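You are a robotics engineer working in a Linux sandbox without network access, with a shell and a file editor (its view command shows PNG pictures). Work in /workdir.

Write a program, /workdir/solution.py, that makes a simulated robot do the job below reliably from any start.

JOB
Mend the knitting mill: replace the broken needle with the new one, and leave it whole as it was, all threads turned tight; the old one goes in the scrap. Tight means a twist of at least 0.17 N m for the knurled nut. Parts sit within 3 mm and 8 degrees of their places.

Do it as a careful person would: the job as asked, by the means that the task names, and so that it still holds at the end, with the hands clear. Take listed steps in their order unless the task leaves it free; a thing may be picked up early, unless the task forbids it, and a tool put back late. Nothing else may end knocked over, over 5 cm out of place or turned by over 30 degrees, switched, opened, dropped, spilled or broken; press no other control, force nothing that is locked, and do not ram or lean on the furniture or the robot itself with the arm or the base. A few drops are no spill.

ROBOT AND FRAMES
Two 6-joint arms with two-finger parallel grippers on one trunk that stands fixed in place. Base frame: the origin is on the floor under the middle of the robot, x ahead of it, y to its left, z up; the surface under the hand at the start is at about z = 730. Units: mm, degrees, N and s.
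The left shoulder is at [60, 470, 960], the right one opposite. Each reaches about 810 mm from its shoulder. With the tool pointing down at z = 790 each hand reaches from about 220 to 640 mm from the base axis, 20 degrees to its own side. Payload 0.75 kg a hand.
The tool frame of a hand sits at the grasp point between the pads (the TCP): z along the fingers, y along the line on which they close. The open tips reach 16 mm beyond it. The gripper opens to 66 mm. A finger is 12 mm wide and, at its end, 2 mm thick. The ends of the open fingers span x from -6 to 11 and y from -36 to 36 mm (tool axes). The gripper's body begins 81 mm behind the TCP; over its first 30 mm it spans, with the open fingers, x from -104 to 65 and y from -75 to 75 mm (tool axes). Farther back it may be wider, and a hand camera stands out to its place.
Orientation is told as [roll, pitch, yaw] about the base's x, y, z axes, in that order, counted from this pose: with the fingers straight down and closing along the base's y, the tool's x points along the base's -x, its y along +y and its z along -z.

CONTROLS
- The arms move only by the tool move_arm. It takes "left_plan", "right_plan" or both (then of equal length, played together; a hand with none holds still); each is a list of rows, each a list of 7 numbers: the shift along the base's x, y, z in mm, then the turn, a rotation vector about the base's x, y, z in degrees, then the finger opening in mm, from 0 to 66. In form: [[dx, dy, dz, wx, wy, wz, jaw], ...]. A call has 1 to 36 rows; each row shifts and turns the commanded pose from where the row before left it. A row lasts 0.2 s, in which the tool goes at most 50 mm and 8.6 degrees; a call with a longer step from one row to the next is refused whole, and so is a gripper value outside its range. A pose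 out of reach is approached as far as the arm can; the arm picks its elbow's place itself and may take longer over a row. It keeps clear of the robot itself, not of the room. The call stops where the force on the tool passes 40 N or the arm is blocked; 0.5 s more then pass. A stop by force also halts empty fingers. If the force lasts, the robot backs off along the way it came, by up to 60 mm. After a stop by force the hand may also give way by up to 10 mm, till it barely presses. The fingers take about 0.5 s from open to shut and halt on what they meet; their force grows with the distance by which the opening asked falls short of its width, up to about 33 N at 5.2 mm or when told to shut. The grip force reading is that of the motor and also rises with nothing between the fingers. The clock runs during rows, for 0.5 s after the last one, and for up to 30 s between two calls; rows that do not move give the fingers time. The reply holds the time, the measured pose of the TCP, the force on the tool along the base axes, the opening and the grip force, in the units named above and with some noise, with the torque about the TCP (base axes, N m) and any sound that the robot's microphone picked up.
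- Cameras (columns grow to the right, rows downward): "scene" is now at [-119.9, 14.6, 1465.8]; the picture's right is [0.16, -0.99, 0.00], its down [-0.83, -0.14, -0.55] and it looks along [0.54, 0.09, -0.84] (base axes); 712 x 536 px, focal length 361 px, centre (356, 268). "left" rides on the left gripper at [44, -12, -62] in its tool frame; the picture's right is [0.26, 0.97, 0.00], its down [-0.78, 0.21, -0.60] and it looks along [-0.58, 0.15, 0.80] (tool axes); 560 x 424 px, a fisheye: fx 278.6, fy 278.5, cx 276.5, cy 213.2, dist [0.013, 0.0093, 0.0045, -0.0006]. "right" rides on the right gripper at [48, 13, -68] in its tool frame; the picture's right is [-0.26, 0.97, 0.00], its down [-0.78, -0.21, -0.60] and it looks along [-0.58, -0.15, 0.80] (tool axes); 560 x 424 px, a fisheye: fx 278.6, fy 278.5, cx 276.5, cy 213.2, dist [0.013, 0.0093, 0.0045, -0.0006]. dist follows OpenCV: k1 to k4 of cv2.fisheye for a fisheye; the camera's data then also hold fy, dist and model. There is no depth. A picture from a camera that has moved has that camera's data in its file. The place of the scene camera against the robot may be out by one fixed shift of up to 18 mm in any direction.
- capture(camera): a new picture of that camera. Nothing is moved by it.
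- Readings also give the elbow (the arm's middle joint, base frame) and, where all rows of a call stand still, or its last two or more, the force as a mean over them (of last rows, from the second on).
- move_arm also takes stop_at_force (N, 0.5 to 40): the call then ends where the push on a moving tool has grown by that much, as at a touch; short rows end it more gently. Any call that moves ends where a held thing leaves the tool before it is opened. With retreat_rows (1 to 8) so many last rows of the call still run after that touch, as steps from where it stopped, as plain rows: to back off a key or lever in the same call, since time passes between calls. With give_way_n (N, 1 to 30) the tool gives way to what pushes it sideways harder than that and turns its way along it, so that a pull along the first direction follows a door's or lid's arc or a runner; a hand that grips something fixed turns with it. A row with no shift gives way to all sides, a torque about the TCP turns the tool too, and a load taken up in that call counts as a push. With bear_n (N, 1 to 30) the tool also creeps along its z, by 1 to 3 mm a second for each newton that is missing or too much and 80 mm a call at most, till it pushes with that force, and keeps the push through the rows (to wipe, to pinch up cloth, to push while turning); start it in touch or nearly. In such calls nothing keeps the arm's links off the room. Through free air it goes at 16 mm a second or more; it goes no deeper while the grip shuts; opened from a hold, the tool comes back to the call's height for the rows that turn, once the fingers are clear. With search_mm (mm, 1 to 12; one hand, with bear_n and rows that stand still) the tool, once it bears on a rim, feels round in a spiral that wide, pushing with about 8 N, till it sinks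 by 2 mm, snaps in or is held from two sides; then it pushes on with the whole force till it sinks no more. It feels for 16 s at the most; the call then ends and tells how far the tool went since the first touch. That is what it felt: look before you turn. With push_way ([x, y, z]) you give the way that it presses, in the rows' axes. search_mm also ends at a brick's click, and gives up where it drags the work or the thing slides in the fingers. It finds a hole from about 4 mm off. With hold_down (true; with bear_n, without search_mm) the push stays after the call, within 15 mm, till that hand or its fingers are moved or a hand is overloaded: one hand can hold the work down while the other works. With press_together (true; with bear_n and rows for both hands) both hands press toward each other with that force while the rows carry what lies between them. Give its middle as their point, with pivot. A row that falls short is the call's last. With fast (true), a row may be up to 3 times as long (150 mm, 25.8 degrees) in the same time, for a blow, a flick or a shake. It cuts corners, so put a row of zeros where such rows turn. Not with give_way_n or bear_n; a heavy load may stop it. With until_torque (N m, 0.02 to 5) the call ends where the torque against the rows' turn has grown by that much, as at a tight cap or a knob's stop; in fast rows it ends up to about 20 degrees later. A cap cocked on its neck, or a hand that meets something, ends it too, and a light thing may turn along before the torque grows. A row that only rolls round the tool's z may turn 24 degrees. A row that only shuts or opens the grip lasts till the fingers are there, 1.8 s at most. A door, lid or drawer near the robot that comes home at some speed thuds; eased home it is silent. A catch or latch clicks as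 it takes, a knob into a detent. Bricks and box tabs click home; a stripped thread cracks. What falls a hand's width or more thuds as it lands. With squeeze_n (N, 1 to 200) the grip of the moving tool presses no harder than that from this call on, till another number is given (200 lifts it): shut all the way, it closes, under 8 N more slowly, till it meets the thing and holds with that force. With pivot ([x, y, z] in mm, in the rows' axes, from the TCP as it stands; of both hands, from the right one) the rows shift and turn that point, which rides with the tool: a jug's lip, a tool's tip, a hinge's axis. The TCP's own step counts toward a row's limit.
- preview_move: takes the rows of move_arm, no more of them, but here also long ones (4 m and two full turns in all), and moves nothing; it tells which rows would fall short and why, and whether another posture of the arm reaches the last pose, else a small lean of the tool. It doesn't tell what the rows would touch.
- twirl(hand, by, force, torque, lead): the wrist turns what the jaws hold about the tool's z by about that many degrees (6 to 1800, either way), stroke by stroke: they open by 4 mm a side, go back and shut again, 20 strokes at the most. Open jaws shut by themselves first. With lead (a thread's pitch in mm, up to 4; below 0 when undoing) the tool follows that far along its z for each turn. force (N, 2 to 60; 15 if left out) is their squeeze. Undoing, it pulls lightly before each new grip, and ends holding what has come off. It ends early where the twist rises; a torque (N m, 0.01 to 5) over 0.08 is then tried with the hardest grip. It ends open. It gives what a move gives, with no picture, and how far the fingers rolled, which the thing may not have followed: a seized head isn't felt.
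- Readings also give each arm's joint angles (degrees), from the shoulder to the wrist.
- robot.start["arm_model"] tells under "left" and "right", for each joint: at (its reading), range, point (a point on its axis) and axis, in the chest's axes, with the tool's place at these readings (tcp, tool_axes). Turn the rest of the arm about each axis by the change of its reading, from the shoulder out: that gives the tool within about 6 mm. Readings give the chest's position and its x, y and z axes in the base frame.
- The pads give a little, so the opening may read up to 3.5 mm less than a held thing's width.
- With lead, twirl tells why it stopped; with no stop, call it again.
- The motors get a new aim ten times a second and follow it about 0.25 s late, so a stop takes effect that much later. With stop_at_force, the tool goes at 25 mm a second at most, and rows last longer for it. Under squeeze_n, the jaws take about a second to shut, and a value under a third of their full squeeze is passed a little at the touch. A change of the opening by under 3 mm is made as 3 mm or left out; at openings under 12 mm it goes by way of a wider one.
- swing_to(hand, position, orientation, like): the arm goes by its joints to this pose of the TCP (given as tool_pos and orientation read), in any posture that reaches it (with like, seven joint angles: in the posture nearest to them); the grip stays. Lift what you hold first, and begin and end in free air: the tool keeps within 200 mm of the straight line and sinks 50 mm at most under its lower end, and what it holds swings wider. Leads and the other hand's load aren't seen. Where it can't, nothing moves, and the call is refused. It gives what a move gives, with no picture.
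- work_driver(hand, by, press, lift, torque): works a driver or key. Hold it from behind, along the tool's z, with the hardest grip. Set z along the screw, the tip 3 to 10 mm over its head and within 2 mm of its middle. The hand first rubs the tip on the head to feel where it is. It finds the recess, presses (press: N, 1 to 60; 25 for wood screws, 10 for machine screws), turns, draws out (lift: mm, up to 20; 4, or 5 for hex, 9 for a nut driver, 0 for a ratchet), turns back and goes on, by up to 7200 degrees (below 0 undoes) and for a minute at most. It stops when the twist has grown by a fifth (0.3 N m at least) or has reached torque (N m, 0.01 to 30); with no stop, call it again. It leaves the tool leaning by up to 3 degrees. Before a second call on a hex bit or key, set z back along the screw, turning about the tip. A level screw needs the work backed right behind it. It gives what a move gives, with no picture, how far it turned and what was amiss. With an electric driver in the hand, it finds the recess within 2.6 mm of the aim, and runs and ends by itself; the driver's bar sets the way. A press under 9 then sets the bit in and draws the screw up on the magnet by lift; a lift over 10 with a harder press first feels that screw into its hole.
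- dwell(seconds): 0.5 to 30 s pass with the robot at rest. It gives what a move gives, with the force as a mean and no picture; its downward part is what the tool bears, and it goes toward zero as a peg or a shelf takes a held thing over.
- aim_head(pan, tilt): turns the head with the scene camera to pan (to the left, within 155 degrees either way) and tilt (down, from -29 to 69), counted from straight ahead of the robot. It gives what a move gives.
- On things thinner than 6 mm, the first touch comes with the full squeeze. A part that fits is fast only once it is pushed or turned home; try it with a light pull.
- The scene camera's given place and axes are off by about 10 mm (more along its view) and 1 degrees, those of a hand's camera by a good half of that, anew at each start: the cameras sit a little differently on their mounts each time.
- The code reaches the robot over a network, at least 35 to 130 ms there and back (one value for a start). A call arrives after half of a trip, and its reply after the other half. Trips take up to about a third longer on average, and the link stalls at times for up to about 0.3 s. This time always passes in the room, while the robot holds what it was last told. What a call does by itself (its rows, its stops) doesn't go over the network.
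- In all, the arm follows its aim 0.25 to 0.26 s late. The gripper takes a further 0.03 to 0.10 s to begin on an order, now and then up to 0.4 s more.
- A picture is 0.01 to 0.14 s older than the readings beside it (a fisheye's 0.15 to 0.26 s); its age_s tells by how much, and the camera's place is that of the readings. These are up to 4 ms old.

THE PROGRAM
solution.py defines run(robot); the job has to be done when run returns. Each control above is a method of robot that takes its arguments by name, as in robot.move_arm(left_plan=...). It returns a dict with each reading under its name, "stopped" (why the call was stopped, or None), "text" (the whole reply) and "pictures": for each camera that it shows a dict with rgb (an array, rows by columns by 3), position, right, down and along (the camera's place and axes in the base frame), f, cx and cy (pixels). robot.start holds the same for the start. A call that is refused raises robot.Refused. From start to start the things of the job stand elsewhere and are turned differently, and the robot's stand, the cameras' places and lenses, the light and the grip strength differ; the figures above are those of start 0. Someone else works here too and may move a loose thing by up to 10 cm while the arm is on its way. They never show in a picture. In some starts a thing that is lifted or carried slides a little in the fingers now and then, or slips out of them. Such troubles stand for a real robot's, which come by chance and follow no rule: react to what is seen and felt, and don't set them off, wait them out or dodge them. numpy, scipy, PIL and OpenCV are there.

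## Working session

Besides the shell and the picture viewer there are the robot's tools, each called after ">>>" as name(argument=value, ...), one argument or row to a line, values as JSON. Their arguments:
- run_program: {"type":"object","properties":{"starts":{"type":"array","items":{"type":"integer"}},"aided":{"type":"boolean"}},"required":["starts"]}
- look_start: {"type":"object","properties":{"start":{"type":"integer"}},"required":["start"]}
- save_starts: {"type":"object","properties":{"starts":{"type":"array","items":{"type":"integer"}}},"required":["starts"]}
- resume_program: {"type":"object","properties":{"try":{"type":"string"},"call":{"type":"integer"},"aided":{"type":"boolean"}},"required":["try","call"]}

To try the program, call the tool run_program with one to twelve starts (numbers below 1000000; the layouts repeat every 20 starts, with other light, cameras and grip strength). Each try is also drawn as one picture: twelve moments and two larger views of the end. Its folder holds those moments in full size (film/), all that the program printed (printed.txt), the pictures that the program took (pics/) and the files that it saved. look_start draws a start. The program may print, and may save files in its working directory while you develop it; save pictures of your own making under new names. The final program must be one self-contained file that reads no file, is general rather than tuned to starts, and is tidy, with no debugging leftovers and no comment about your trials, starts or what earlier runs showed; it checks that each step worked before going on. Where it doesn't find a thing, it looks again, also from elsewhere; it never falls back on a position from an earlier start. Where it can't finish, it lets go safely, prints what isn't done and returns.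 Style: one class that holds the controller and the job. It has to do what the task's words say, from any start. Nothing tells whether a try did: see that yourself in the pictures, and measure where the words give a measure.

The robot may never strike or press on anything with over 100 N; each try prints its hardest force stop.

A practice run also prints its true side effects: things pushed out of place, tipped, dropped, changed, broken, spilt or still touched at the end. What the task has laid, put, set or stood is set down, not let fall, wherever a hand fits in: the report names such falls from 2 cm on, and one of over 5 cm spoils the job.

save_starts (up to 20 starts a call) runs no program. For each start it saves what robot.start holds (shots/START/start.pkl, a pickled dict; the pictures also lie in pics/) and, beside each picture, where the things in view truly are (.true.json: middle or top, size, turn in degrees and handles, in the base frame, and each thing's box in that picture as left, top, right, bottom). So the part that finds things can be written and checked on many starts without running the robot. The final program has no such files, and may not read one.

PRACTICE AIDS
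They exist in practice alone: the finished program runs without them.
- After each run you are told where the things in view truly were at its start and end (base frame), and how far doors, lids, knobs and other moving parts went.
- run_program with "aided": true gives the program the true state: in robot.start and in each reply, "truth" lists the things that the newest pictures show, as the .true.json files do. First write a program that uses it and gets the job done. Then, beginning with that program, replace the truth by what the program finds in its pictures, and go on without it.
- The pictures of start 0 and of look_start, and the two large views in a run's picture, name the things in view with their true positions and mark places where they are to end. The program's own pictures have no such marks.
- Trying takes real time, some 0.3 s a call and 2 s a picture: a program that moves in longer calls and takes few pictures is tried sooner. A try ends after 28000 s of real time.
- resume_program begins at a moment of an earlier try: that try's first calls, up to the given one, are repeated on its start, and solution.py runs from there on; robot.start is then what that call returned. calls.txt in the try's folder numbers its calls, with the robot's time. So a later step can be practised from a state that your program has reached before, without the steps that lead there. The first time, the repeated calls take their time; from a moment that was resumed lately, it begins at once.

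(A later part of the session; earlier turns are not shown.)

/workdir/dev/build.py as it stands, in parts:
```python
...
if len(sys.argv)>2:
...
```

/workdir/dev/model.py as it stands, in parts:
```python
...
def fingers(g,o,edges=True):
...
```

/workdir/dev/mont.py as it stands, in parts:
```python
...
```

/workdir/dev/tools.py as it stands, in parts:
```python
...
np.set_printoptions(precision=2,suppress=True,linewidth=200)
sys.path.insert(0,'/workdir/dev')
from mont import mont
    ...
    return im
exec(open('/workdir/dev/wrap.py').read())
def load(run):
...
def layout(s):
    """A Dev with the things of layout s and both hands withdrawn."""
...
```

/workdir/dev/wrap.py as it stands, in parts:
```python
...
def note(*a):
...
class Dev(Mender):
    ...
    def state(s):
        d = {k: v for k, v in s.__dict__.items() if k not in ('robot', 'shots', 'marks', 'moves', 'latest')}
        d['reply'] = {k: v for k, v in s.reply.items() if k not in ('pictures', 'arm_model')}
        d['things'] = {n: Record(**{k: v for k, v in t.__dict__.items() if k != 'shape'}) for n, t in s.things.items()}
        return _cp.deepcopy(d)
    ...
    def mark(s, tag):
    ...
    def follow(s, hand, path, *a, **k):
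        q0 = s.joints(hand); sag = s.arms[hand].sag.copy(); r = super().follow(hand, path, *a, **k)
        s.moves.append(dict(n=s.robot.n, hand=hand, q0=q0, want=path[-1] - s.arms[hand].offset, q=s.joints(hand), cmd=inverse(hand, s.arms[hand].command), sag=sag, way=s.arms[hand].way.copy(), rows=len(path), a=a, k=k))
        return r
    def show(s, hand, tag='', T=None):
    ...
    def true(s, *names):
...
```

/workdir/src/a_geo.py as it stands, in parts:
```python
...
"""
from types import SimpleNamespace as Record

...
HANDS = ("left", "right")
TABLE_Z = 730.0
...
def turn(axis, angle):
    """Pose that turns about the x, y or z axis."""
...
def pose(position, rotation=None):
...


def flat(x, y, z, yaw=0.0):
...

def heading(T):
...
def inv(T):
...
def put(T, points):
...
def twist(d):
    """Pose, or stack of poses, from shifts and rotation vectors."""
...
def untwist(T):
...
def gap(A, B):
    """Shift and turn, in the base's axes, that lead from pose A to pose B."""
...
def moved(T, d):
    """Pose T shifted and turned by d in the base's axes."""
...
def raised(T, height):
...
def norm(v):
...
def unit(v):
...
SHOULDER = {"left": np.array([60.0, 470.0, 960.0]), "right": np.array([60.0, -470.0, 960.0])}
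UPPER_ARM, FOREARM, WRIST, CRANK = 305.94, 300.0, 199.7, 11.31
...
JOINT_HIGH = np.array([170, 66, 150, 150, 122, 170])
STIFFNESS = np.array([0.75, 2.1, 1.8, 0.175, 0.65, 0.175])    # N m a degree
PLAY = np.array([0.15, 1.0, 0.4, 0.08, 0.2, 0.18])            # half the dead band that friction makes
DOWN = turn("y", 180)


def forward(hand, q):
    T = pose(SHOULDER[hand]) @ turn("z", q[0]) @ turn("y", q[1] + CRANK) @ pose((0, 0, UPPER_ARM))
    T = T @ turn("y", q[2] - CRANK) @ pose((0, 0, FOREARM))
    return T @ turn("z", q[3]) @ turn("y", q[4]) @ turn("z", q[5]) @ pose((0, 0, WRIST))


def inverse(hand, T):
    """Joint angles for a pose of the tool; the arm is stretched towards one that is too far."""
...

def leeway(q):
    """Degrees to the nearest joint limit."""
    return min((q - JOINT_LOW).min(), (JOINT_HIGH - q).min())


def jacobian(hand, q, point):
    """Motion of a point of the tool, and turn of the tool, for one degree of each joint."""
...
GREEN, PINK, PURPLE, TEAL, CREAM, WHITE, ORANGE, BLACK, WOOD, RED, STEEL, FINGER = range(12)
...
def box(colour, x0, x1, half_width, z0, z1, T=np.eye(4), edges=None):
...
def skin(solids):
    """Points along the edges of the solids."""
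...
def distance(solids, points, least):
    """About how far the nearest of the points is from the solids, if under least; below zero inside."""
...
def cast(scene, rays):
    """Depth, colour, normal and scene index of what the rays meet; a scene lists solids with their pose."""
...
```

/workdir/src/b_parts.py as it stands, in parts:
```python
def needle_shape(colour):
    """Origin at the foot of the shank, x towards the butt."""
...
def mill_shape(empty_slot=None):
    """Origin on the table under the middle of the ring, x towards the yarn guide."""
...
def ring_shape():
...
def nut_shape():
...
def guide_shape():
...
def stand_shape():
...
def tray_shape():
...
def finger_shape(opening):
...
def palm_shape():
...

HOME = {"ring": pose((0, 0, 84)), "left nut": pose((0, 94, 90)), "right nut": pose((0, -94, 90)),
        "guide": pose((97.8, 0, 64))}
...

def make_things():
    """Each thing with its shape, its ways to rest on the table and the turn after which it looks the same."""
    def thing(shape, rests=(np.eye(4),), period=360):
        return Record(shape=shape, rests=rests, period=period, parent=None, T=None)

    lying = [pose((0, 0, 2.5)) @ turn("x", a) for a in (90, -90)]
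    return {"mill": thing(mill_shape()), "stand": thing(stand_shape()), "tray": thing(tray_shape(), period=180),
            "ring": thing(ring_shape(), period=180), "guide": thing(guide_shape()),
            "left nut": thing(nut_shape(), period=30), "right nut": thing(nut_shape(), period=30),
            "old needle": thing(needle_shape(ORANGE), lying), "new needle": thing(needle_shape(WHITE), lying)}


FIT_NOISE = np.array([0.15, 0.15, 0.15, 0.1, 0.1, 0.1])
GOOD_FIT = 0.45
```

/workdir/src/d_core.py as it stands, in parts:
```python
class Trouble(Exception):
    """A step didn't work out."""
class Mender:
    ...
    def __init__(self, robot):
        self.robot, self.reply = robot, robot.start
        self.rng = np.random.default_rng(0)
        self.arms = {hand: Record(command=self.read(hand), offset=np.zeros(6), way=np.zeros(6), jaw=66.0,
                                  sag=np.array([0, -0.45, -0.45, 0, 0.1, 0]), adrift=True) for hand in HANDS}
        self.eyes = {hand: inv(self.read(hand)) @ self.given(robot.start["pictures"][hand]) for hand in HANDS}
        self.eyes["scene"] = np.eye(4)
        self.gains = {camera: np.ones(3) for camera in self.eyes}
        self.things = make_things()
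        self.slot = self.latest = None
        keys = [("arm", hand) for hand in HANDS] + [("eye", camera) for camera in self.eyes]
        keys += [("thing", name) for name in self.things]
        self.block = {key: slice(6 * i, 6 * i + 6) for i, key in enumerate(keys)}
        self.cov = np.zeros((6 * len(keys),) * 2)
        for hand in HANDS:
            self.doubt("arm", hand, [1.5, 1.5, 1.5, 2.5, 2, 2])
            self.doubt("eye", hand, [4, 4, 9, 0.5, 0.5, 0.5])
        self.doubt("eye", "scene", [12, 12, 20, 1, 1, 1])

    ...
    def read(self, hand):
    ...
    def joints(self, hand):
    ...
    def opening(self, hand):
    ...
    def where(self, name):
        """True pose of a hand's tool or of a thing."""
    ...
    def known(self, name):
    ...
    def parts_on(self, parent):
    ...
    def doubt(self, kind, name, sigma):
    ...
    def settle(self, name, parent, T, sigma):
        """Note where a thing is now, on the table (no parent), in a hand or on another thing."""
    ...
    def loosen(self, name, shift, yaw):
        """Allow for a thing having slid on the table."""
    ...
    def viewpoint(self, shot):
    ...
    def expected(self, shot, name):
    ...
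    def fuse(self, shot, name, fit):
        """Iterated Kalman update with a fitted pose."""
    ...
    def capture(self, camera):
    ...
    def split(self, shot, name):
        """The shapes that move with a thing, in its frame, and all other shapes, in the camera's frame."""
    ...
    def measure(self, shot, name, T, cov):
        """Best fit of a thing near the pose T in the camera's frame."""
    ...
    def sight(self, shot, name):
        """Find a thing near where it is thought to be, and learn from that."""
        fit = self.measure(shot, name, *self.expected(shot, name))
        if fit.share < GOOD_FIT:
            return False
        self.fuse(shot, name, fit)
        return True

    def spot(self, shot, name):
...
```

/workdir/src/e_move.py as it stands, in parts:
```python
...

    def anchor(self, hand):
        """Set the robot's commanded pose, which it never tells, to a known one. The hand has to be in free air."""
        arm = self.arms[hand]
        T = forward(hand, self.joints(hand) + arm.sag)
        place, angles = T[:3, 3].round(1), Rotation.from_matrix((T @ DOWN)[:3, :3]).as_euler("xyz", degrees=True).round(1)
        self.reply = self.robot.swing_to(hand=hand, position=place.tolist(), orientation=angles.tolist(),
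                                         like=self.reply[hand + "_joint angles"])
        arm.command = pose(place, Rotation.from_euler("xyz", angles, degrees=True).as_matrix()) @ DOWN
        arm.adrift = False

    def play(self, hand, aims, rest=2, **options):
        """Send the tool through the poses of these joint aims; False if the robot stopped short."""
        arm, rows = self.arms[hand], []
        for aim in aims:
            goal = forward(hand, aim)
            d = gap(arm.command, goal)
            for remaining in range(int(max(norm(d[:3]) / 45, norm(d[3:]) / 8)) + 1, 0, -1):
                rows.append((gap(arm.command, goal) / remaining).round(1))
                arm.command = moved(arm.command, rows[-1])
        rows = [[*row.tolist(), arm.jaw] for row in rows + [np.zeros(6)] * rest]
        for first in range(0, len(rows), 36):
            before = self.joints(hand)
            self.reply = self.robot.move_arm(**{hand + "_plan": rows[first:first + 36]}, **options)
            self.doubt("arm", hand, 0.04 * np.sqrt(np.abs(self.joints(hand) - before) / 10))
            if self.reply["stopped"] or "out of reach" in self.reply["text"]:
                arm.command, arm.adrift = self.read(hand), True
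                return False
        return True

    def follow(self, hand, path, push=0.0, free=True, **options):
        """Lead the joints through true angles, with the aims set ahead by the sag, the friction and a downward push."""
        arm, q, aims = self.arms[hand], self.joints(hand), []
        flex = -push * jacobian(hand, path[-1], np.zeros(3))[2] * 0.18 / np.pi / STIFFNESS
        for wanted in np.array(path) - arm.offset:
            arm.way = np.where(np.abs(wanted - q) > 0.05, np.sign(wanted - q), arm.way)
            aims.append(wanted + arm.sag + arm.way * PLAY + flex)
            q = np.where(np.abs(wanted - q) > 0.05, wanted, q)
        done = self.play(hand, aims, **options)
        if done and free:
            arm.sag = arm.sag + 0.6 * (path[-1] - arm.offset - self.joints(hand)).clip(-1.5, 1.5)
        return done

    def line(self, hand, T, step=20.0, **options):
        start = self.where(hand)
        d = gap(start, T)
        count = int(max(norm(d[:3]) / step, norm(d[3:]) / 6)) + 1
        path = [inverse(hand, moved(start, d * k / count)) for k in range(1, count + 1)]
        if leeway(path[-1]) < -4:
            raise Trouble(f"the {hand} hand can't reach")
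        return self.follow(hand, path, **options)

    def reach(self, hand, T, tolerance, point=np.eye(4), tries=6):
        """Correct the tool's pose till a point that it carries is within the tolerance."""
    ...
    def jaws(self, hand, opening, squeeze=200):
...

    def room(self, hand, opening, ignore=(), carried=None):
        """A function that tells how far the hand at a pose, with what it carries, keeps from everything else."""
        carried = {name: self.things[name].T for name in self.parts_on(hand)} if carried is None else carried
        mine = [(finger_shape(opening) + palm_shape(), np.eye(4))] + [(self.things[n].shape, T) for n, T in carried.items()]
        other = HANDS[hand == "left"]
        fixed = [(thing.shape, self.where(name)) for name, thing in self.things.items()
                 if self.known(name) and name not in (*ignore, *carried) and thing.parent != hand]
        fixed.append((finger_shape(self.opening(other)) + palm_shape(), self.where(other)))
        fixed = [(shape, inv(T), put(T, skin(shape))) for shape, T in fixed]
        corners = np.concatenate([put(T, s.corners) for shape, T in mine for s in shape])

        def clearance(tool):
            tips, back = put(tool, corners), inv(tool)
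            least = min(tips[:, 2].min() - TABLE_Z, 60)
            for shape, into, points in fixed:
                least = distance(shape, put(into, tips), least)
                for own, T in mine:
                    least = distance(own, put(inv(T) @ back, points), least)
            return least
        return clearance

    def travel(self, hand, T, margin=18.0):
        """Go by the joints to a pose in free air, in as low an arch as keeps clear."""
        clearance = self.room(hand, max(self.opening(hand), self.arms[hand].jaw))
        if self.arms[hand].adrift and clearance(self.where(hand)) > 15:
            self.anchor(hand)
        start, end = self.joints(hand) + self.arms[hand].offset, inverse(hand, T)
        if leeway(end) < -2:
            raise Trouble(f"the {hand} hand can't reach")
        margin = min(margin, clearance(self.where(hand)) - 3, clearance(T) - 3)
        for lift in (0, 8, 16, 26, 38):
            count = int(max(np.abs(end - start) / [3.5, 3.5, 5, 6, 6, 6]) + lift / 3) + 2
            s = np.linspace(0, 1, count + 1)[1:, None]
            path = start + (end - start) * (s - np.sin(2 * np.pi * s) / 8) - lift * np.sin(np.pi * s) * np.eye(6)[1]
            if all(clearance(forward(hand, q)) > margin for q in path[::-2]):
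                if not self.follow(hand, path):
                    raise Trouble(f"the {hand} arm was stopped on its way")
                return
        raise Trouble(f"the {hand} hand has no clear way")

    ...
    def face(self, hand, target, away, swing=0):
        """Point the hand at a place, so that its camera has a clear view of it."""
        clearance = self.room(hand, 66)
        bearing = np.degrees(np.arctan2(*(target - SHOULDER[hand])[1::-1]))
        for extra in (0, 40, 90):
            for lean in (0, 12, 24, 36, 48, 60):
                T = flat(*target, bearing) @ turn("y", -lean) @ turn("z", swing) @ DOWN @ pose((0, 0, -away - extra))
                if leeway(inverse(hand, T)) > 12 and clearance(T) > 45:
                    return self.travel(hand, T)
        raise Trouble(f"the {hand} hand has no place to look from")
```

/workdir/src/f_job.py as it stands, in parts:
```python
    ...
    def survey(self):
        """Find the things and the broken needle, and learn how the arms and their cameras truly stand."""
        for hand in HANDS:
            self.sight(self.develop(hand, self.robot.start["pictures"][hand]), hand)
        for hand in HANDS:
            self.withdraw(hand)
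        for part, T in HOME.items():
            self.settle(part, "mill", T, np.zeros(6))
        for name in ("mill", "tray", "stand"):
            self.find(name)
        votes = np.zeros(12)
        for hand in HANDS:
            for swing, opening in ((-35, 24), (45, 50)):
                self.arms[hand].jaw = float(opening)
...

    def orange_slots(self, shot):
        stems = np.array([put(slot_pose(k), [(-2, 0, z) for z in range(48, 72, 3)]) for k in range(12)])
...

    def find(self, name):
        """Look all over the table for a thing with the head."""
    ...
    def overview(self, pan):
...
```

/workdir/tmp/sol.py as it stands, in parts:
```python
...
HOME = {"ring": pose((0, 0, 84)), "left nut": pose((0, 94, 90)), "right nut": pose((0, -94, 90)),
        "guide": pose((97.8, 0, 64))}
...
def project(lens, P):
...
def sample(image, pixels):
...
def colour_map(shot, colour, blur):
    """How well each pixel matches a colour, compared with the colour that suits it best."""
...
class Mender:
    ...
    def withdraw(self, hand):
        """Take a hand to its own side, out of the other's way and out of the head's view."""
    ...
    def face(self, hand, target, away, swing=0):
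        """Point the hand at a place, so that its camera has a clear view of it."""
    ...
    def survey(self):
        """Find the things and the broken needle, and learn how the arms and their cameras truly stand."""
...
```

View /workdir/tmp/a.png

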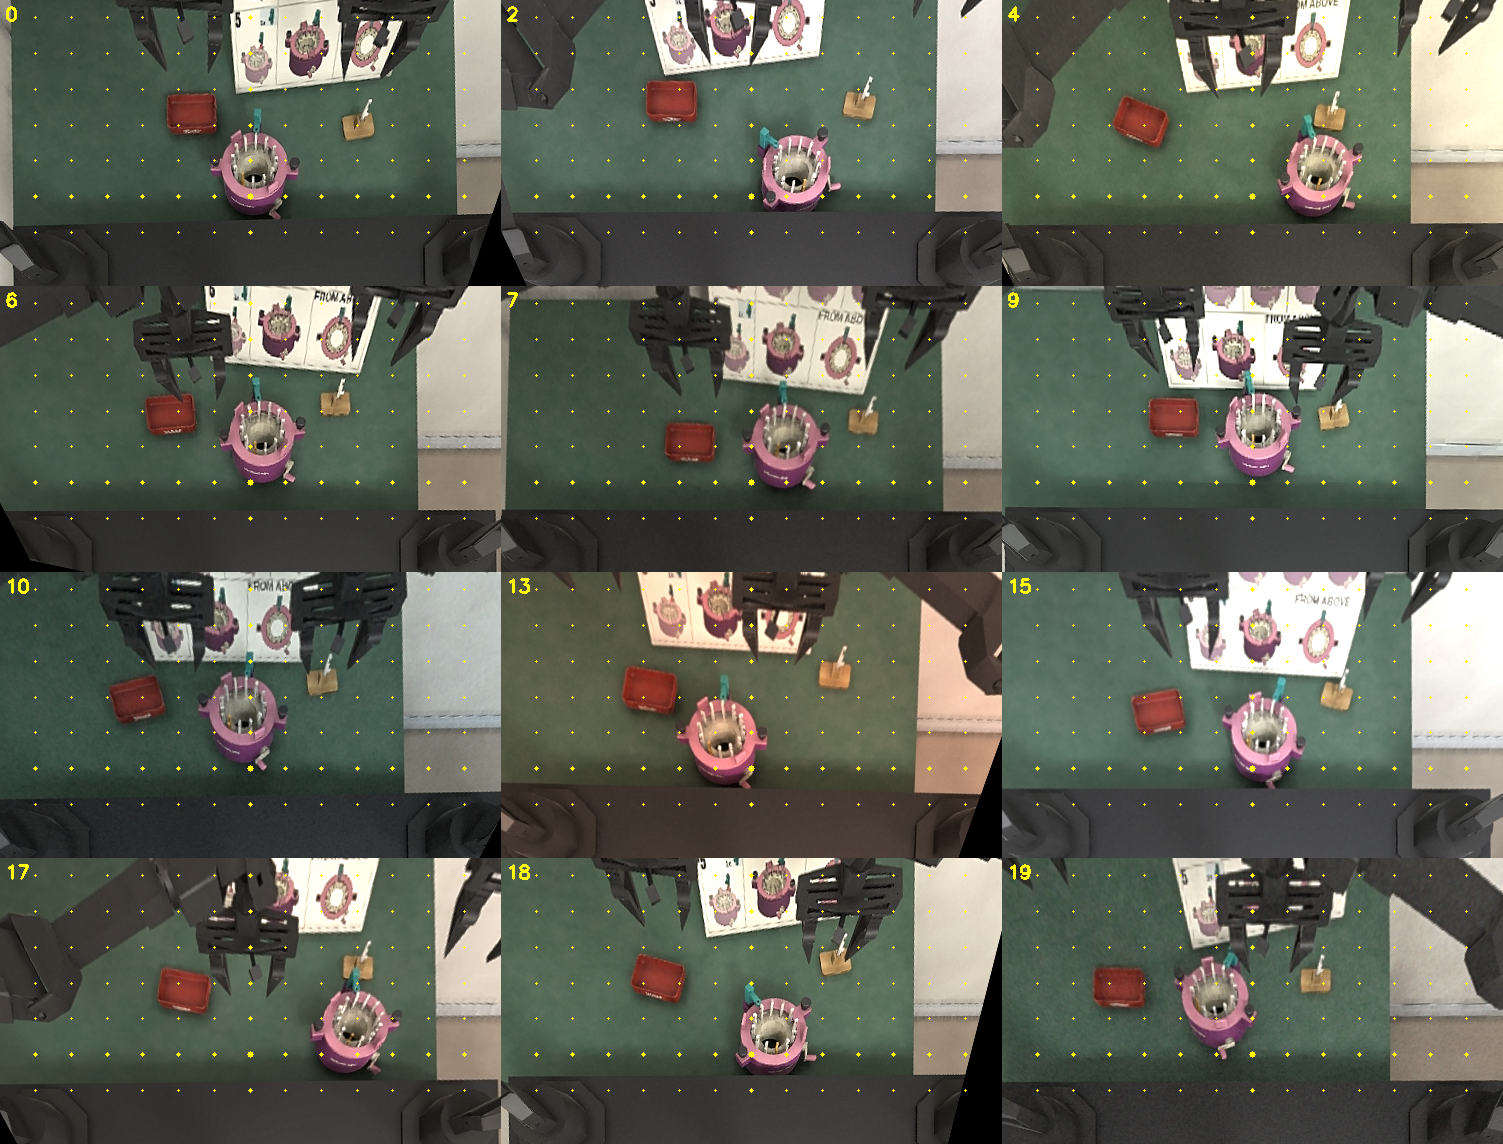

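```bash
cd /workdir && python - <<'E'
import re
s=open('src/a_geo.py').read()
s=s.replace("""PLAY = np.array([0.15, 1.0, 0.4, 0.08, 0.2, 0.18])            # half the dead band that friction makes
""","")
s=s.replace("STIFFNESS = np.array([0.75, 2.1, 1.8, 0.175, 0.65, 0.175])    # N m a degree","STIFFNESS = np.array([0.75, 2.1, 1.8, 0.175, 0.65, 0.175])  # N m a degree")
s=s.replace('''def leeway(q):''','''def lags(q):
    """How far weight and friction keep each joint behind its aim, when it turns backwards and when forwards."""
    load = np.sin(np.radians([q[1] + CRANK, q[1] + q[2]])).sum()
    return np.array([[-0.13, -0.6 - 1.28 * load, -0.68, -0.08, -0.2, -0.2], [0.13, 0.35 - 0.38 * load, 0.08, 0.08, 0.07, 0.2]])


def leeway(q):''')
open('src/a_geo.py','w').write(s)

s=open('src/d_core.py').read()
s=s.replace("sag=np.array([0, -0.45, -0.45, 0, 0.1, 0]), adrift=True)","lags=np.zeros((2, 6)), adrift=True)")
s=s.replace('''        fit = self.measure(shot, name, *self.expected(shot, name))
        if fit.share < GOOD_FIT:
            return False
        self.fuse(shot, name, fit)
        return True
''','''        T, cov = self.expected(shot, name)
        fit = self.measure(shot, name, T, cov)
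        jump = untwist(inv(T) @ fit.T)
        if name in self.things and (fit.share < SURE_FIT or jump @ np.linalg.solve(cov, jump) > 30):
            before = self.cov.copy()
            if self.things[name].parent:
                self.doubt("thing", name, [3, 0.3, 3, 1, 6, 1])
            else:
                self.loosen(name, 12, 6)
            wider = self.measure(shot, name, *self.expected(shot, name))
            if wider.share > GOOD_FIT and (wider.share > fit.share + 0.1 or jump @ np.linalg.solve(cov, jump) > 30):
                fit = wider
            else:
                self.cov = before
        if fit.share < GOOD_FIT:
            return False
        self.fuse(shot, name, fit)
        return True
''')
open('src/d_core.py','w').write(s)

s=open('src/b_parts.py').read()
s=s.replace("GOOD_FIT = 0.45","GOOD_FIT, SURE_FIT = 0.45, 0.6")
s=s.replace('''def make_things():
    """Each thing with its shape, its ways to rest on the table and the turn after which it looks the same."""
    def thing(shape, rests=(np.eye(4),), period=360):
        return Record(shape=shape, rests=rests, period=period, parent=None, T=None)

    lying = [pose((0, 0, 2.5)) @ turn("x", a) for a in (90, -90)]
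    return {"mill": thing(mill_shape()), "stand": thing(stand_shape()), "tray": thing(tray_shape(), period=180),
            "ring": thing(ring_shape(), period=180), "guide": thing(guide_shape()),
            "left nut": thing(nut_shape(), period=30), "right nut": thing(nut_shape(), period=30),
            "old needle": thing(needle_shape(ORANGE), lying), "new needle": thing(needle_shape(WHITE), lying)}
''','''PLATFORM = [box(FINGER, -200, 185, 600, 760, 836)]


def grasp(point, yaw, lean):
    """Pose of a tool that points down at a point, leaning back from the direction yaw."""
    return flat(*point, yaw) @ turn("y", -lean) @ DOWN


def make_things():
    """Each thing with its shape, its ways to rest on the table and the turn after which it looks the same.

    A part also has its grasps, its width between the fingers and the depth to which it sits in its seat.
    """
    def thing(shape, rests=(np.eye(4),), period=360, **part):
        return Record(shape=shape, rests=rests, period=period, parent=None, T=None, **part)

    things = {"mill": thing(mill_shape()), "stand": thing(stand_shape()), "tray": thing(tray_shape(), period=180)}
    things["guide"] = thing(guide_shape(), width=15, opening=28, depth=20,
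                            grasps=[grasp((0, 0, 54), 0, lean) for lean in range(0, 50, 8)])
    things["ring"] = thing(ring_shape(), period=180, width=5, opening=13, depth=38,
                           grasps=[turn("z", tab) @ grasp((74, 0, 28), yaw, lean)
                                   for tab in (220, 40) for yaw in (90, -90) for lean in range(0, 50, 8)])
    for name in ("left nut", "right nut"):
        things[name] = thing(nut_shape(), period=30, width=22, opening=34, depth=9,
                             grasps=[grasp((0, 0, 22), yaw, 0) for yaw in range(-90, 91, 30)])
    for name, colour in (("old needle", ORANGE), ("new needle", WHITE)):
        things[name] = thing(needle_shape(colour), [pose((0, 0, 2.5)) @ turn("x", a) for a in (90, -90)],
                             width=5, opening=13, depth=30,
                             grasps=[grasp((0, 0, 58), yaw, lean) for yaw in (0, 180) for lean in range(0, 60, 8)])
    return things
''')
open('src/b_parts.py','w').write(s)

s=open('src/e_move.py').read()
a=s.index("    def anchor("); b=s.index("    def line(")
s=s[:a]+'''    def anchor(self, hand):
        """Set the robot's commanded pose, which it never tells, to a known one. The hand has to be in free air."""
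        arm, q = self.arms[hand], self.joints(hand)
        T = forward(hand, q + lags(q).mean(0))
        place, angles = T[:3, 3].round(1), Rotation.from_matrix((T @ DOWN)[:3, :3]).as_euler("xyz", degrees=True).round(1)
        self.reply = self.robot.swing_to(hand=hand, position=place.tolist(), orientation=angles.tolist(),
                                         like=self.reply[hand + "_joint angles"])
        arm.command = pose(place, Rotation.from_euler("xyz", angles, degrees=True).as_matrix()) @ DOWN
        arm.adrift = False

    def play(self, hand, aims, wait=0, rest=2, **options):
        """Send the tool through the poses of these joint aims; False if the robot stopped short."""
        arm, rows = self.arms[hand], [np.zeros(6)] * wait
        for aim in aims:
            goal = forward(hand, aim)
            d = gap(arm.command, goal)
            only_roll = norm(d[:3]) < 2 and norm(np.cross(d[3:], goal[:3, 2])) < 0.4
            for remaining in range(int(max(norm(d[:3]) / 45, norm(d[3:]) / (23 if only_roll else 8))) + 1, 0, -1):
                rows.append((gap(arm.command, goal) / remaining).round(1))
                arm.command = moved(arm.command, rows[-1])
        rows = [[*row.tolist(), arm.jaw] for row in rows + [np.zeros(6)] * rest]
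        for first in range(0, len(rows), 36):
            before = self.joints(hand)
            self.reply = self.robot.move_arm(**{hand + "_plan": rows[first:first + 36]}, **options)
            self.doubt("arm", hand, 0.04 * np.sqrt(np.abs(self.joints(hand) - before) / [10, 10, 10, 10, 10, 100]))
            if self.reply["stopped"] or "out of reach" in self.reply["text"]:
                arm.command, arm.adrift = self.read(hand), True
                return False
        return True

    def follow(self, hand, path, push=None, **options):
        """Lead the joints through true angles, with the aims set ahead by their lag and by a downward push."""
        arm, q, aims = self.arms[hand], self.joints(hand), []
        flex = -(push or 0) * jacobian(hand, path[-1], np.zeros(3))[2] * 0.18 / np.pi / STIFFNESS
        for wanted in np.array(path) - arm.offset:
            turning = np.abs(wanted - q) > 0.05
            arm.way, q = np.where(turning, np.sign(wanted - q), arm.way), np.where(turning, wanted, q)
            sides = (1 + np.outer([-1, 1], arm.way)) / 2
            aims.append(wanted + (sides * (lags(wanted) + arm.lags)).sum(0) + flex)
        done = self.play(hand, aims, **options)
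        if done and push is None:
            miss = (wanted - self.joints(hand)).clip(-1.5, 1.5)
            arm.lags = arm.lags + (0.2 + 0.8 * sides) * miss * np.where(np.abs(miss) > 0.5, 0.7, 0.35)
        return done

    def roll(self, hand, angle, **options):
        """Turn the wrist alone to an angle."""
        aim = inverse(hand, self.arms[hand].command)
        angles = np.linspace(aim[5], angle, int(abs(angle - aim[5]) / 23) + 2)[1:]
        return self.play(hand, [np.r_[aim[:5], a] for a in angles], **options)

'''+s[b:]
a=s.index("    def room("); b=s.index("    def travel(")
s=s[:a]+'''    def room(self, hand, opening, ignore=(), carried=None, other=None):
        """A function that tells how far the hand at a pose, with what it carries, keeps from everything else."""
        carried = {name: self.things[name].T for name in self.parts_on(hand)} if carried is None else carried
        mine = [(finger_shape(opening) + palm_shape(), np.eye(4))] + [(self.things[n].shape, T) for n, T in carried.items()]
        fixed = [(thing.shape, self.where(name)) for name, thing in self.things.items()
                 if self.known(name) and name not in (*ignore, *carried) and thing.parent != hand]
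        if partner(hand) not in ignore:
            fixed.append((finger_shape(self.opening(partner(hand))) + palm_shape(), self.where(partner(hand))))
        fixed = [(shape, inv(T), put(T, skin(shape))) for shape, T in fixed + (other or [])]
        corners = np.concatenate([put(T, s.corners) for shape, T in mine for s in shape])

        def clearance(tool):
            tips, back = put(tool, corners), inv(tool)
            least = distance(PLATFORM, tips, min(tips[:, 2].min() - TABLE_Z, 60))
            for shape, into, points in fixed:
                least = distance(shape, put(into, tips), least)
                for own, T in mine:
                    least = distance(own, put(inv(T) @ back, points), least)
            return least
        return clearance

'''+s[b:]
open('src/e_move.py','w').write(s)
s=open('src/a_geo.py').read()
s=s.replace('''def forward(hand, q):''','''def partner(hand):
    return HANDS[hand == "left"]


def bearing(hand, point):
    return np.degrees(np.arctan2(*(point - SHOULDER[hand])[1::-1]))


def forward(hand, q):''')
open('src/a_geo.py','w').write(s)
s=open('src/e_move.py').read()
s=s.replace("""        bearing = np.degrees(np.arctan2(*(target - SHOULDER[hand])[1::-1]))
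""","").replace("flat(*target, bearing)","flat(*target, bearing(hand, target))")
open('src/e_move.py','w').write(s)
s=open('dev/wrap.py').read()
s=s.replace("sag = s.arms[hand].sag.copy()","sag = s.arms[hand].lags.copy()")
s=s.replace("Record(**{k: v for k, v in t.__dict__.items() if k != 'shape'})","Record(parent=t.parent, T=t.T)")
open('dev/wrap.py','w').write(s)
E
cat > src/f_skill.py <<'E'
    # Planning

    def ease(self, hand, T):
        """How well a pose suits the arm: away from the joint limits and from the far side of the table."""
        tips = put(T, np.concatenate([s.corners for s in palm_shape()]))
        return min(leeway(inverse(hand, T)), 24) - max((tips[:, 0] - 0.25 * (tips[:, 2] - TABLE_Z)).max() - 530, 0) / 4

    def holds(self, name, hands=HANDS, goals=()):
        """The ways to take a part and bring it to these poses, as (merit, hand, grasp), the best first."""
        thing, found = self.things[name], []
        for hand in hands:
            clearance = self.room(hand, thing.opening, (name, partner(hand)), {})
            for G in thing.grasps:
                tools = [T @ G for T in (self.where(name), *goals)]
                poses = [P for T in tools for P in (T, raised(T, thing.depth + 25))]
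                if min(leeway(inverse(hand, P)) for P in poses) > 3:
                    space = min(clearance(T @ pose((0, 0, -back))) for T in tools for back in (0, 15))
                    upright = -max(T[2, 2] for T in tools)
                    if space > 0.5:
                        merit = min(self.ease(hand, P) for P in poses) + 4 * min(space, 5) + 25 * upright
                        found.append((merit - abs(inverse(hand, tools[0])[5]) / 30, hand, G))
        return sorted(found, key=lambda way: -way[0])

    def press_point(self, hand, tool):
        """A pose, in the mill's frame, in which the shut fingers hold the ring down beside the other hand's tool."""
        mill, body = self.where("mill"), finger_shape(28) + palm_shape()
        of_mill = self.room(hand, 0, [partner(hand)])
        of_hand = self.room(hand, 0, [*self.things, partner(hand)],
                            other=[(body, T) for T in (tool, raised(tool, 40), tool @ pose((0, 0, -45)))])
        for angle in (-30, -45, -60, 65, -75, 78, -105, 105):
            spot = put(mill @ turn("z", angle), (69, 0, 90))
            found = []
            for swing in (-30, 0, 30):
                for lean in (20, 35, 50, 65):
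                    for roll in (-40, 0, 40):
                        T = grasp(spot, bearing(hand, spot) + swing, lean) @ turn("z", roll) @ pose((-8, 0, -16))
                        ease = min(self.ease(hand, T), self.ease(hand, raised(T, 40)))
                        if ease > 6 and of_mill(raised(T, 8)) > 5.5:
                            found.append((min(of_hand(T), of_hand(raised(T, 30)), 40), ease - abs(roll) / 20, T))
            found = [way for way in found if way[0] > 18]
            if found:
                return inv(mill) @ max(found, key=lambda way: way[0] + way[1])[2]
        return None

    def free_place(self, name, hand, G):
        """A pose on the table where a part held in this grasp can stand, well away from all else."""
        thing, now, found = self.things[name], self.where(name), []
        own = skin(thing.shape)[::5] * [1, 1, 0]
        others = np.concatenate([put(self.where(n), skin(t.shape)[::5]) for n, t in self.things.items()
                                 if n != name and self.known(n) and t.parent not in HANDS])
        away = ndimage.distance_transform_edt(np.histogram2d(*others[:, :2].T, GRID)[0] == 0) * CELL
        on_table = ndimage.distance_transform_edt(self.table) * CELL
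        for x in range(290, 470, 20):
            for y in range(-440, 441, 20):
                for swing in (-40, -20, 0, 20, 40):
                    shift = bearing(hand, np.array([x, y, 0])) - bearing(hand, now[:3, 3])
                    P = flat(x, y, TABLE_Z, heading(now) + shift + swing)
                    cells = tuple(np.digitize(put(P, own)[:, k], GRID[k][1:-1]) for k in (0, 1))
                    space = min(away[cells].min(), 3 * on_table[cells].min())
                    if space > 25:
                        found.append((min(space, 75) / 3 - norm(P[:2, 3] - now[:2, 3]) / 40 - abs(swing) / 20, P))
        found = [(merit + min(self.ease(hand, P @ G), self.ease(hand, raised(P @ G, 60))), P) for merit, P in found]
        clearance = self.room(hand, thing.opening, (name, partner(hand)), {})
        for _, P in sorted(found, key=lambda place: -place[0]):
            if leeway(inverse(hand, P @ G)) > 5 and clearance(raised(P @ G, 20)) > 22:
                return P
        raise Trouble(f"there is no room on the table for the {name}")

    # Handling

    def root(self, name):
        parent = self.things[name].parent
        return self.root(parent) if parent in self.things else name

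    def close_in(self, hand, name, G, opening):
        """Bring the hand before a pose on a thing, and look at the thing from there."""
        self.arms[hand].jaw = float(opening)
        self.travel(hand, self.where(name) @ G @ pose((0, 0, -45)))
        if not self.sight(self.capture(hand), self.root(name)):
            raise Trouble(f"the {name} isn't where it was")

    def grip(self, hand, name, G):
        thing = self.things[name]
        self.close_in(hand, name, G, thing.opening)
        self.reach(hand, self.where(name) @ G @ pose((0, 0, -30)), 1.3)
        self.line(hand, self.where(name) @ G, step=8)
        self.reach(hand, self.where(name) @ G, 1.0, tries=3)
        self.jaws(hand, 0)
        if abs(self.opening(hand) - thing.width) > 2.5:
            raise Trouble(f"the grip missed the {name}")
        off = untwist(inv(self.where(name) @ G) @ self.where(hand)) * [1, 0, 1, 0, 1, 0]
        self.loosen(self.root(name), 1, 0.5)
        self.settle(name, hand, inv(G @ twist(off)), [0.5, 0.5, 0.5, 0.8, 0.8, 0.8])

    def steady(self, hand, P):
        """Press the mill down with the shut fingers."""
        self.close_in(hand, "mill", raised(P, 25) @ pose((0, 0, 25)), 0)
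        self.reach(hand, raised(self.where("mill") @ P, 12), 2)
        self.line(hand, raised(self.where("mill") @ P, -2), push=0)
        self.line(hand, raised(self.where(hand), -2), push=11)
        self.loosen("mill", 1, 0.5)

    def draw(self, hand, depth, most):
        """Pull what the hand holds straight up out of its seat, harder only while it stays put."""
        start, pull, height = self.where(hand), 0.0, 0.0
        while height < depth + 2:
            here = self.where(hand)
            aim = pose(here[:3, 3], start[:3, :3])
            self.line(hand, raised(aim, 12 if height > 5 else 5), push=-pull)
            self.show(hand, 'draw %.0f' % pull, start)
            before, height = height, gap(start, self.where(hand))[2]
            pull = 0.0 if height - before > 5 else pull + 2.0
            if pull > most:
                return False
        return True

    def set_down(self, hand, name, P):
        """Stand the part in the hand at a pose on the table and let go."""
        thing = self.things[name]
        self.travel(hand, raised(P @ inv(thing.T), 30))
        self.sight(self.capture(hand), name)
        T = P @ inv(thing.T)
        self.reach(hand, raised(T, 8), 1.5)
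        for _ in range(5):
            aim = raised(T, gap(T, self.where(hand))[2] - 6)
            self.line(hand, aim, push=0)
            self.show(hand, 'down', T)
            if gap(aim, self.where(hand))[2] > 3.5:
                break
        self.line(hand, self.where(hand), push=0)
        stands = self.where(name)
        self.jaws(hand, thing.opening)
        self.settle(name, None, flat(*stands[:2, 3], TABLE_Z, heading(stands)), [1, 1, 0, 0, 0, 2])
        self.line(hand, self.where(hand) @ pose((0, 0, -45)), step=10)
        return self.sight(self.capture(hand), name)

E
git mv src/f_job.py src/g_job.py 2>/dev/null || mv src/f_job.py src/g_job.py
python - <<'E'
s=open('/workdir/src/g_job.py').read()
s=s.replace("""            self.find(name)
        votes""","""            self.find(name)
        self.map_table()
        votes""")
s=s.replace('''    def orange_slots(''','''    def map_table(self):
        """Note where the head sees the bare table, or only things that it knows."""
        shot = self.overview(0)
        cells = np.stack(np.meshgrid(*[edges[1:] - CELL / 2 for edges in GRID], TABLE_Z, indexing="ij"), -1)[:, :, 0]
        C = put(inv(self.viewpoint(shot)), cells)
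        colour = cast(self.split(shot, None)[1], unit(C.reshape(-1, 3)))[1].reshape(C.shape[:2])
        green = sample(colour_map(shot, GREEN, 1.5), project(shot.lens, C)) > 0.4
        self.table = ndimage.binary_closing(green | (colour != GREEN) & (colour != FINGER), iterations=3)

    def orange_slots(''')
open('/workdir/src/g_job.py','w').write(s)
s=open('/workdir/src/b_parts.py').read()
s=s.replace("FIT_NOISE =","CELL = 5.0\nGRID = [np.arange(190, 661, CELL), np.arange(-560, 561, CELL)]\nFIT_NOISE =")
open('/workdir/src/b_parts.py','w').write(s)
s=open('/workdir/src/d_core.py').read()
s=s.replace("self.slot = self.latest = None","self.slot = self.latest = self.table = None")
open('/workdir/src/d_core.py','w').write(s)
E
cat > tmp/t.py <<'E'
import sys; sys.path.insert(0,'/workdir/dev')
from tools import *
def desc(h,T): return '%s lean%2.0f lw%2.0f'%(h[0],np.degrees(np.arccos(-T[2,2])),leeway(inverse(h,T)))
for s in range(20):
    t0=time.time(); m=layout(s); out=[]
    for merit,h,G in m.holds('guide'):
        P=m.press_point(partner(h),m.where('guide')@G)
        if P is not None:
            tip=put(P,(8,0,16)); out.append(desc(h,m.where('guide')@G)+' hold %4.0f '%np.degrees(np.arctan2(tip[1],tip[0]))+desc(partner(h),m.where('mill')@P)); break
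    else: out.append('NONE')
    for n in ('left nut','right nut','ring'):
        if n=='ring':
            for k in ('guide','left nut','right nut'): m.things[k].T=None
        w=m.holds(n); out.append(n+' '+(desc(w[0][1],m.where(n)@w[0][2])+' %.0f'%w[0][0] if w else 'NONE'))
    print(s,' | '.join(out),round(time.time()-t0,1))
E
python tmp/t.py
```

```text
0 l lean16 lw20 hold -105 r lean35 lw19 | left nut l lean 0 lw39 69 | right nut r lean 0 lw35 69 | ring l lean 0 lw26 59 3.1
1 l lean24 lw26 hold  -60 r lean65 lw23 | left nut l lean 0 lw38 69 | right nut r lean 0 lw29 69 | ring l lean 0 lw25 59 0.8
2 l lean 0 lw16 hold -105 r lean50 lw16 | left nut r lean 0 lw36 69 | right nut r lean 0 lw40 69 | ring r lean 0 lw28 57 4.7
3 l lean 0 lw20 hold  -60 r lean50 lw23 | left nut l lean 0 lw34 68 | right nut r lean 0 lw36 69 | ring l lean 0 lw28 58 4.3
4 r lean 0 lw31 hold  105 l lean35 lw23 | left nut r lean 0 lw36 69 | right nut r lean 0 lw37 69 | ring r lean 0 lw33 57 1.0
5 r lean 8 lw23 hold  105 l lean35 lw20 | left nut l lean 0 lw32 69 | right nut r lean 0 lw43 69 | ring r lean 0 lw40 57 1.2
6 r lean32 lw22 hold  105 l lean65 lw21 | left nut l lean 0 lw27 69 | right nut r lean 0 lw34 69 | ring r lean 0 lw36 56 1.1
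7 r lean16 lw24 hold  105 l lean50 lw22 | left nut l lean 0 lw20 65 | right nut r lean 0 lw41 69 | ring r lean 0 lw42 57 1.1
8 l lean 8 lw21 hold  -60 r lean50 lw23 | left nut l lean 0 lw40 69 | right nut r lean 0 lw29 69 | ring l lean 0 lw31 58 0.7
9 r lean40 lw17 hold  105 l lean65 lw18 | left nut l lean 0 lw31 69 | right nut r lean 0 lw27 69 | ring r lean 0 lw31 56 1.2
10 l lean40 lw17 hold -105 r lean65 lw18 | left nut l lean 0 lw29 69 | right nut r lean 0 lw31 69 | ring r lean 0 lw27 57 1.1
11 r lean16 lw23 hold   65 l lean65 lw16 | left nut l lean 0 lw36 69 | right nut r lean 0 lw39 69 | ring l lean 0 lw27 58 0.8
12 l lean16 lw26 hold -105 r lean35 lw19 | left nut l lean 0 lw43 69 | right nut r lean 0 lw31 69 | ring l lean 0 lw31 59 1.2
13 l lean 0 lw26 hold  -45 r lean65 lw26 | left nut l lean 0 lw40 69 | right nut r lean 0 lw25 69 | ring l lean 0 lw36 59 0.6
14 l lean 0 lw26 hold -105 r lean35 lw19 | left nut l lean 0 lw45 69 | right nut r lean 0 lw30 69 | ring l lean 0 lw36 58 1.1
15 r lean 0 lw26 hold  105 l lean35 lw21 | left nut l lean 0 lw24 69 | right nut r lean 0 lw44 69 | ring r lean 0 lw39 58 1.2
16 r lean16 lw24 hold   65 l lean65 lw32 | left nut l lean 0 lw33 69 | right nut r lean 0 lw41 69 | ring r lean 0 lw41 57 0.8
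17 r lean 0 lw44 hold  105 l lean50 lw 8 | left nut r lean 0 lw40 69 | right nut r lean 0 lw18 63 | ring r lean 0 lw44 57 0.7
18 l lean 0 lw21 hold  -60 r lean50 lw23 | left nut l lean 0 lw36 69 | right nut r lean 0 lw36 69 | ring l lean 0 lw30 58 3.4
19 l lean24 lw25 hold  -60 r lean65 lw24 | left nut l lean 0 lw34 69 | right nut l lean 0 lw20 65 | ring l lean 0 lw21 55 0.7
```

```bash
cd /workdir && python - <<'E'
s=open('src/f_skill.py').read()
a=s.index("    def press_point("); b=s.index("    def free_place(")
s=s[:a]+'''    def press_points(self, hand):
        """Poses in which the shut fingers hold the ring down, with their angle from the guide, the nearest first."""
        clearance = self.room(hand, 0, [partner(hand)])
        for angle in (-30, -45, -60, 65, -75, 78, -105, 105):
            spot, found = put(self.where("mill") @ turn("z", angle), (69, 0, 90)), []
            for swing, lean, roll in product((-30, 0, 30), (20, 35, 50, 65), (-40, 0, 40)):
                T = grasp(spot, bearing(hand, spot) + swing, lean) @ turn("z", roll) @ pose((-8, 0, -16))
                ease = min(self.ease(hand, T), self.ease(hand, raised(T, 40)))
                if ease > 6 and clearance(raised(T, 8)) > 5.5:
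                    found.append((ease - abs(roll) / 20, T))
            for _, T in sorted(found, key=lambda way: -way[0]):
                yield abs(angle), T

    def two_hands(self):
        """The hand and grasp that pull the guide, and the pose on the mill in which the other hand presses."""
        points, body, found = {hand: list(self.press_points(hand)) for hand in HANDS}, finger_shape(28) + palm_shape(), []
        for merit, hand, G in self.holds("guide"):
            tool = self.where("guide") @ G
            clearance = self.room(partner(hand), 0, [*self.things, hand],
                                  other=[(body, T) for T in (tool, raised(tool, 40), tool @ pose((0, 0, -45)))])
            angle, T = next(((a, T) for a, T in points[partner(hand)] if clearance(T) > 16), (999, None))
            found.append((merit - angle / 4, hand, G, None if T is None else inv(self.where("mill")) @ T))
        if not found:
            raise Trouble("no hand can take the guide")
        return max(found, key=lambda way: way[0])[1:]

'''+s[b:]
open('src/f_skill.py','w').write(s)
s=open('src/a_geo.py').read()
s=s.replace("from types import","from itertools import product\nfrom types import")
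open('src/a_geo.py','w').write(s)
E
cat > tmp/t.py <<'E'
import sys; sys.path.insert(0,'/workdir/dev')
from tools import *
def desc(h,T): return '%s lean%2.0f lw%2.0f'%(h[0],np.degrees(np.arccos(-T[2,2])),leeway(inverse(h,T)))
for s in range(20):
    t0=time.time(); m=layout(s); out=[]
    h,G,P=m.two_hands()
    tip=put(P,(8,0,16)); print(s,desc(h,m.where('guide')@G)+' hold %4.0f '%np.degrees(np.arctan2(tip[1],tip[0]))+desc(partner(h),m.where('mill')@P),round(time.time()-t0,1))
E
python tmp/t.py | paste - -
cat > dev/ex.py <<'E'
def peek(m,h,n,away=110,swing=0):
    m.face(h,m.where(n)[:3,3],away,swing); return m.capture(h)
def park(m,h,n):
    m.line(h,raised(m.where(h),20)); s=m.capture(h); m.sight(s,'mill'); m.sight(s,n); m.true(n.split()[-1])
    P=m.free_place(n,h,inv(m.things[n].T)); note('park',n,untwist(P).round(0)); m.set_down(h,n,P); m.true(n.split()[-1]); m.mark(n+' parked')
E
cat > dev/s3.py <<'E'
def script(m):
    m.survey(); m.mark('survey')
    h,G,P=m.two_hands(); o=partner(h)
    m.steady(o,P); m.show(o,'steady',m.where('mill')@P)
    m.grip(h,'guide',G); m.mark('guide gripped')
    ok=m.draw(h,20,14); note(ok)
    m.line(o,raised(m.where(o),30),push=0); m.withdraw(o)
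    park(m,h,'guide')
    n='left nut'; _,h,G=m.holds(n)[0]
    m.grip(h,n,G); m.mark('nut gripped'); m.jaws(h,34)
    for k in range(10):
        m.arms[h].jaw=34.; m.roll(h,150,wait=1,rest=0)
        T=m.where('mill')@raised(HOME[n],k*.8)@G; T=pose(T[:3,3],forward(h,np.r_[inverse(h,T)[:5],150])[:3,:3]); m.reach(h,T,1.0,tries=3)
        m.arms[h].jaw=0.; m.roll(h,-150,wait=1,rest=1); m.show(h,'stroke %d'%k)
        if not 19<m.opening(h)<24: break
        T=m.where(h); m.line(h,raised(T,6),push=0); m.show(h,'pull',T); m.capture(h); m.true('nut'); m.mark('stroke %d'%k)
        if gap(T,m.where(h))[2]>4.5: break
E
python dev/build.py dev/s3.py
```

```text
0 l lean24 lw23 hold  -45 r lean65 lw31 2.1	1 l lean24 lw26 hold  -30 r lean65 lw27 2.0
2 l lean 0 lw16 hold -105 r lean50 lw16 2.0	3 l lean 0 lw20 hold  -60 r lean50 lw23 2.2
4 r lean 0 lw31 hold   65 l lean65 lw22 1.5	5 l lean32 lw15 hold  -45 r lean65 lw25 2.1
6 r lean32 lw22 hold  105 l lean65 lw21 2.0	7 r lean16 lw24 hold  105 l lean65 lw26 1.8
8 l lean 8 lw21 hold  -60 r lean50 lw23 2.1	9 r lean40 lw17 hold   65 l lean65 lw31 2.0
10 l lean40 lw17 hold  -45 r lean65 lw26 2.0	11 r lean16 lw23 hold   65 l lean65 lw16 2.1
12 l lean16 lw26 hold  -45 r lean65 lw25 2.0	13 l lean16 lw32 hold  -30 r lean65 lw23 1.9
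14 l lean 0 lw26 hold  -60 r lean50 lw23 2.2	15 r lean 0 lw26 hold  105 l lean50 lw23 2.0
16 r lean16 lw24 hold   65 l lean65 lw32 2.1	17 r lean24 lw20 hold   65 l lean50 lw 7 1.2
18 l lean 0 lw21 hold  -60 r lean50 lw23 2.1	19 l lean24 lw25 hold  -45 r lean65 lw23 1.8
```

>>> run_program(
  starts=[0],
  aided=true,
)

```text
start 0: the program ran to its end; ended at 186 s after 89 calls; force stops 0; side effects: none; picture: runs/022_start0/film.png
truly, at the start (base frame, mm): knitting mill middle [319.0, 18.0, 779.0], turned -95.0 degrees; needle middle [311.0, -35.0, 816.0], turned -95.0 degrees; needle middle [339.0, -30.0, 816.0], turned -65.0 degrees; needle middle [360.0, -12.0, 816.0], turned -35.0 degrees; needle middle [369.0, 14.0, 816.0], turned -5.0 degrees; needle middle [364.0, 42.0, 816.0], turned 25.0 degrees; needle middle [346.0, 63.0, 816.0], turned 55.0 degrees; needle middle [320.0, 72.0, 816.0], turned 85.0 degrees; needle middle [292.0, 67.0, 816.0], turned 115.0 degrees; needle middle [473.0, -269.0, 774.0], turned -82.0 degrees; needle middle [262.0, 23.0, 816.0], turned 175.0 degrees; needle middle [267.0, -5.0, 816.0], turned -155.0 degrees; needle middle [285.0, -26.0, 816.0], turned -125.0 degrees; needle ring middle [315.0, 19.0, 828.0], turned -95.0 degrees; yarn guide middle [397.0, 12.0, 825.0], turned -95.0 degrees; knurled nut middle [323.0, 112.0, 830.0], turned -95.0 degrees
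truly, at the end (base frame, mm): knitting mill middle [337.0, 19.0, 779.0], turned -103.0 degrees; needle middle [322.0, -33.0, 816.0], turned -103.0 degrees; needle middle [350.0, -32.0, 816.0], turned -73.0 degrees; needle middle [373.0, -17.0, 816.0], turned -43.0 degrees; needle middle [387.0, 7.0, 816.0], turned -13.0 degrees; needle middle [386.0, 35.0, 816.0], turned 17.0 degrees; needle middle [371.0, 59.0, 816.0], turned 47.0 degrees; needle middle [346.0, 72.0, 816.0], turned 77.0 degrees; needle middle [319.0, 71.0, 816.0], turned 107.0 degrees; needle middle [473.0, -269.0, 774.0], turned -82.0 degrees; needle middle [282.0, 32.0, 816.0], turned 167.0 degrees; needle middle [283.0, 4.0, 816.0], turned -163.0 degrees; needle middle [297.0, -20.0, 816.0], turned -133.0 degrees; needle ring middle [334.0, 19.0, 828.0], turned -103.0 degrees; yarn guide middle [295.0, 201.0, 740.0], turned -65.0 degrees; knurled nut middle [355.0, 111.0, 835.0], turned -12.0 degrees
```

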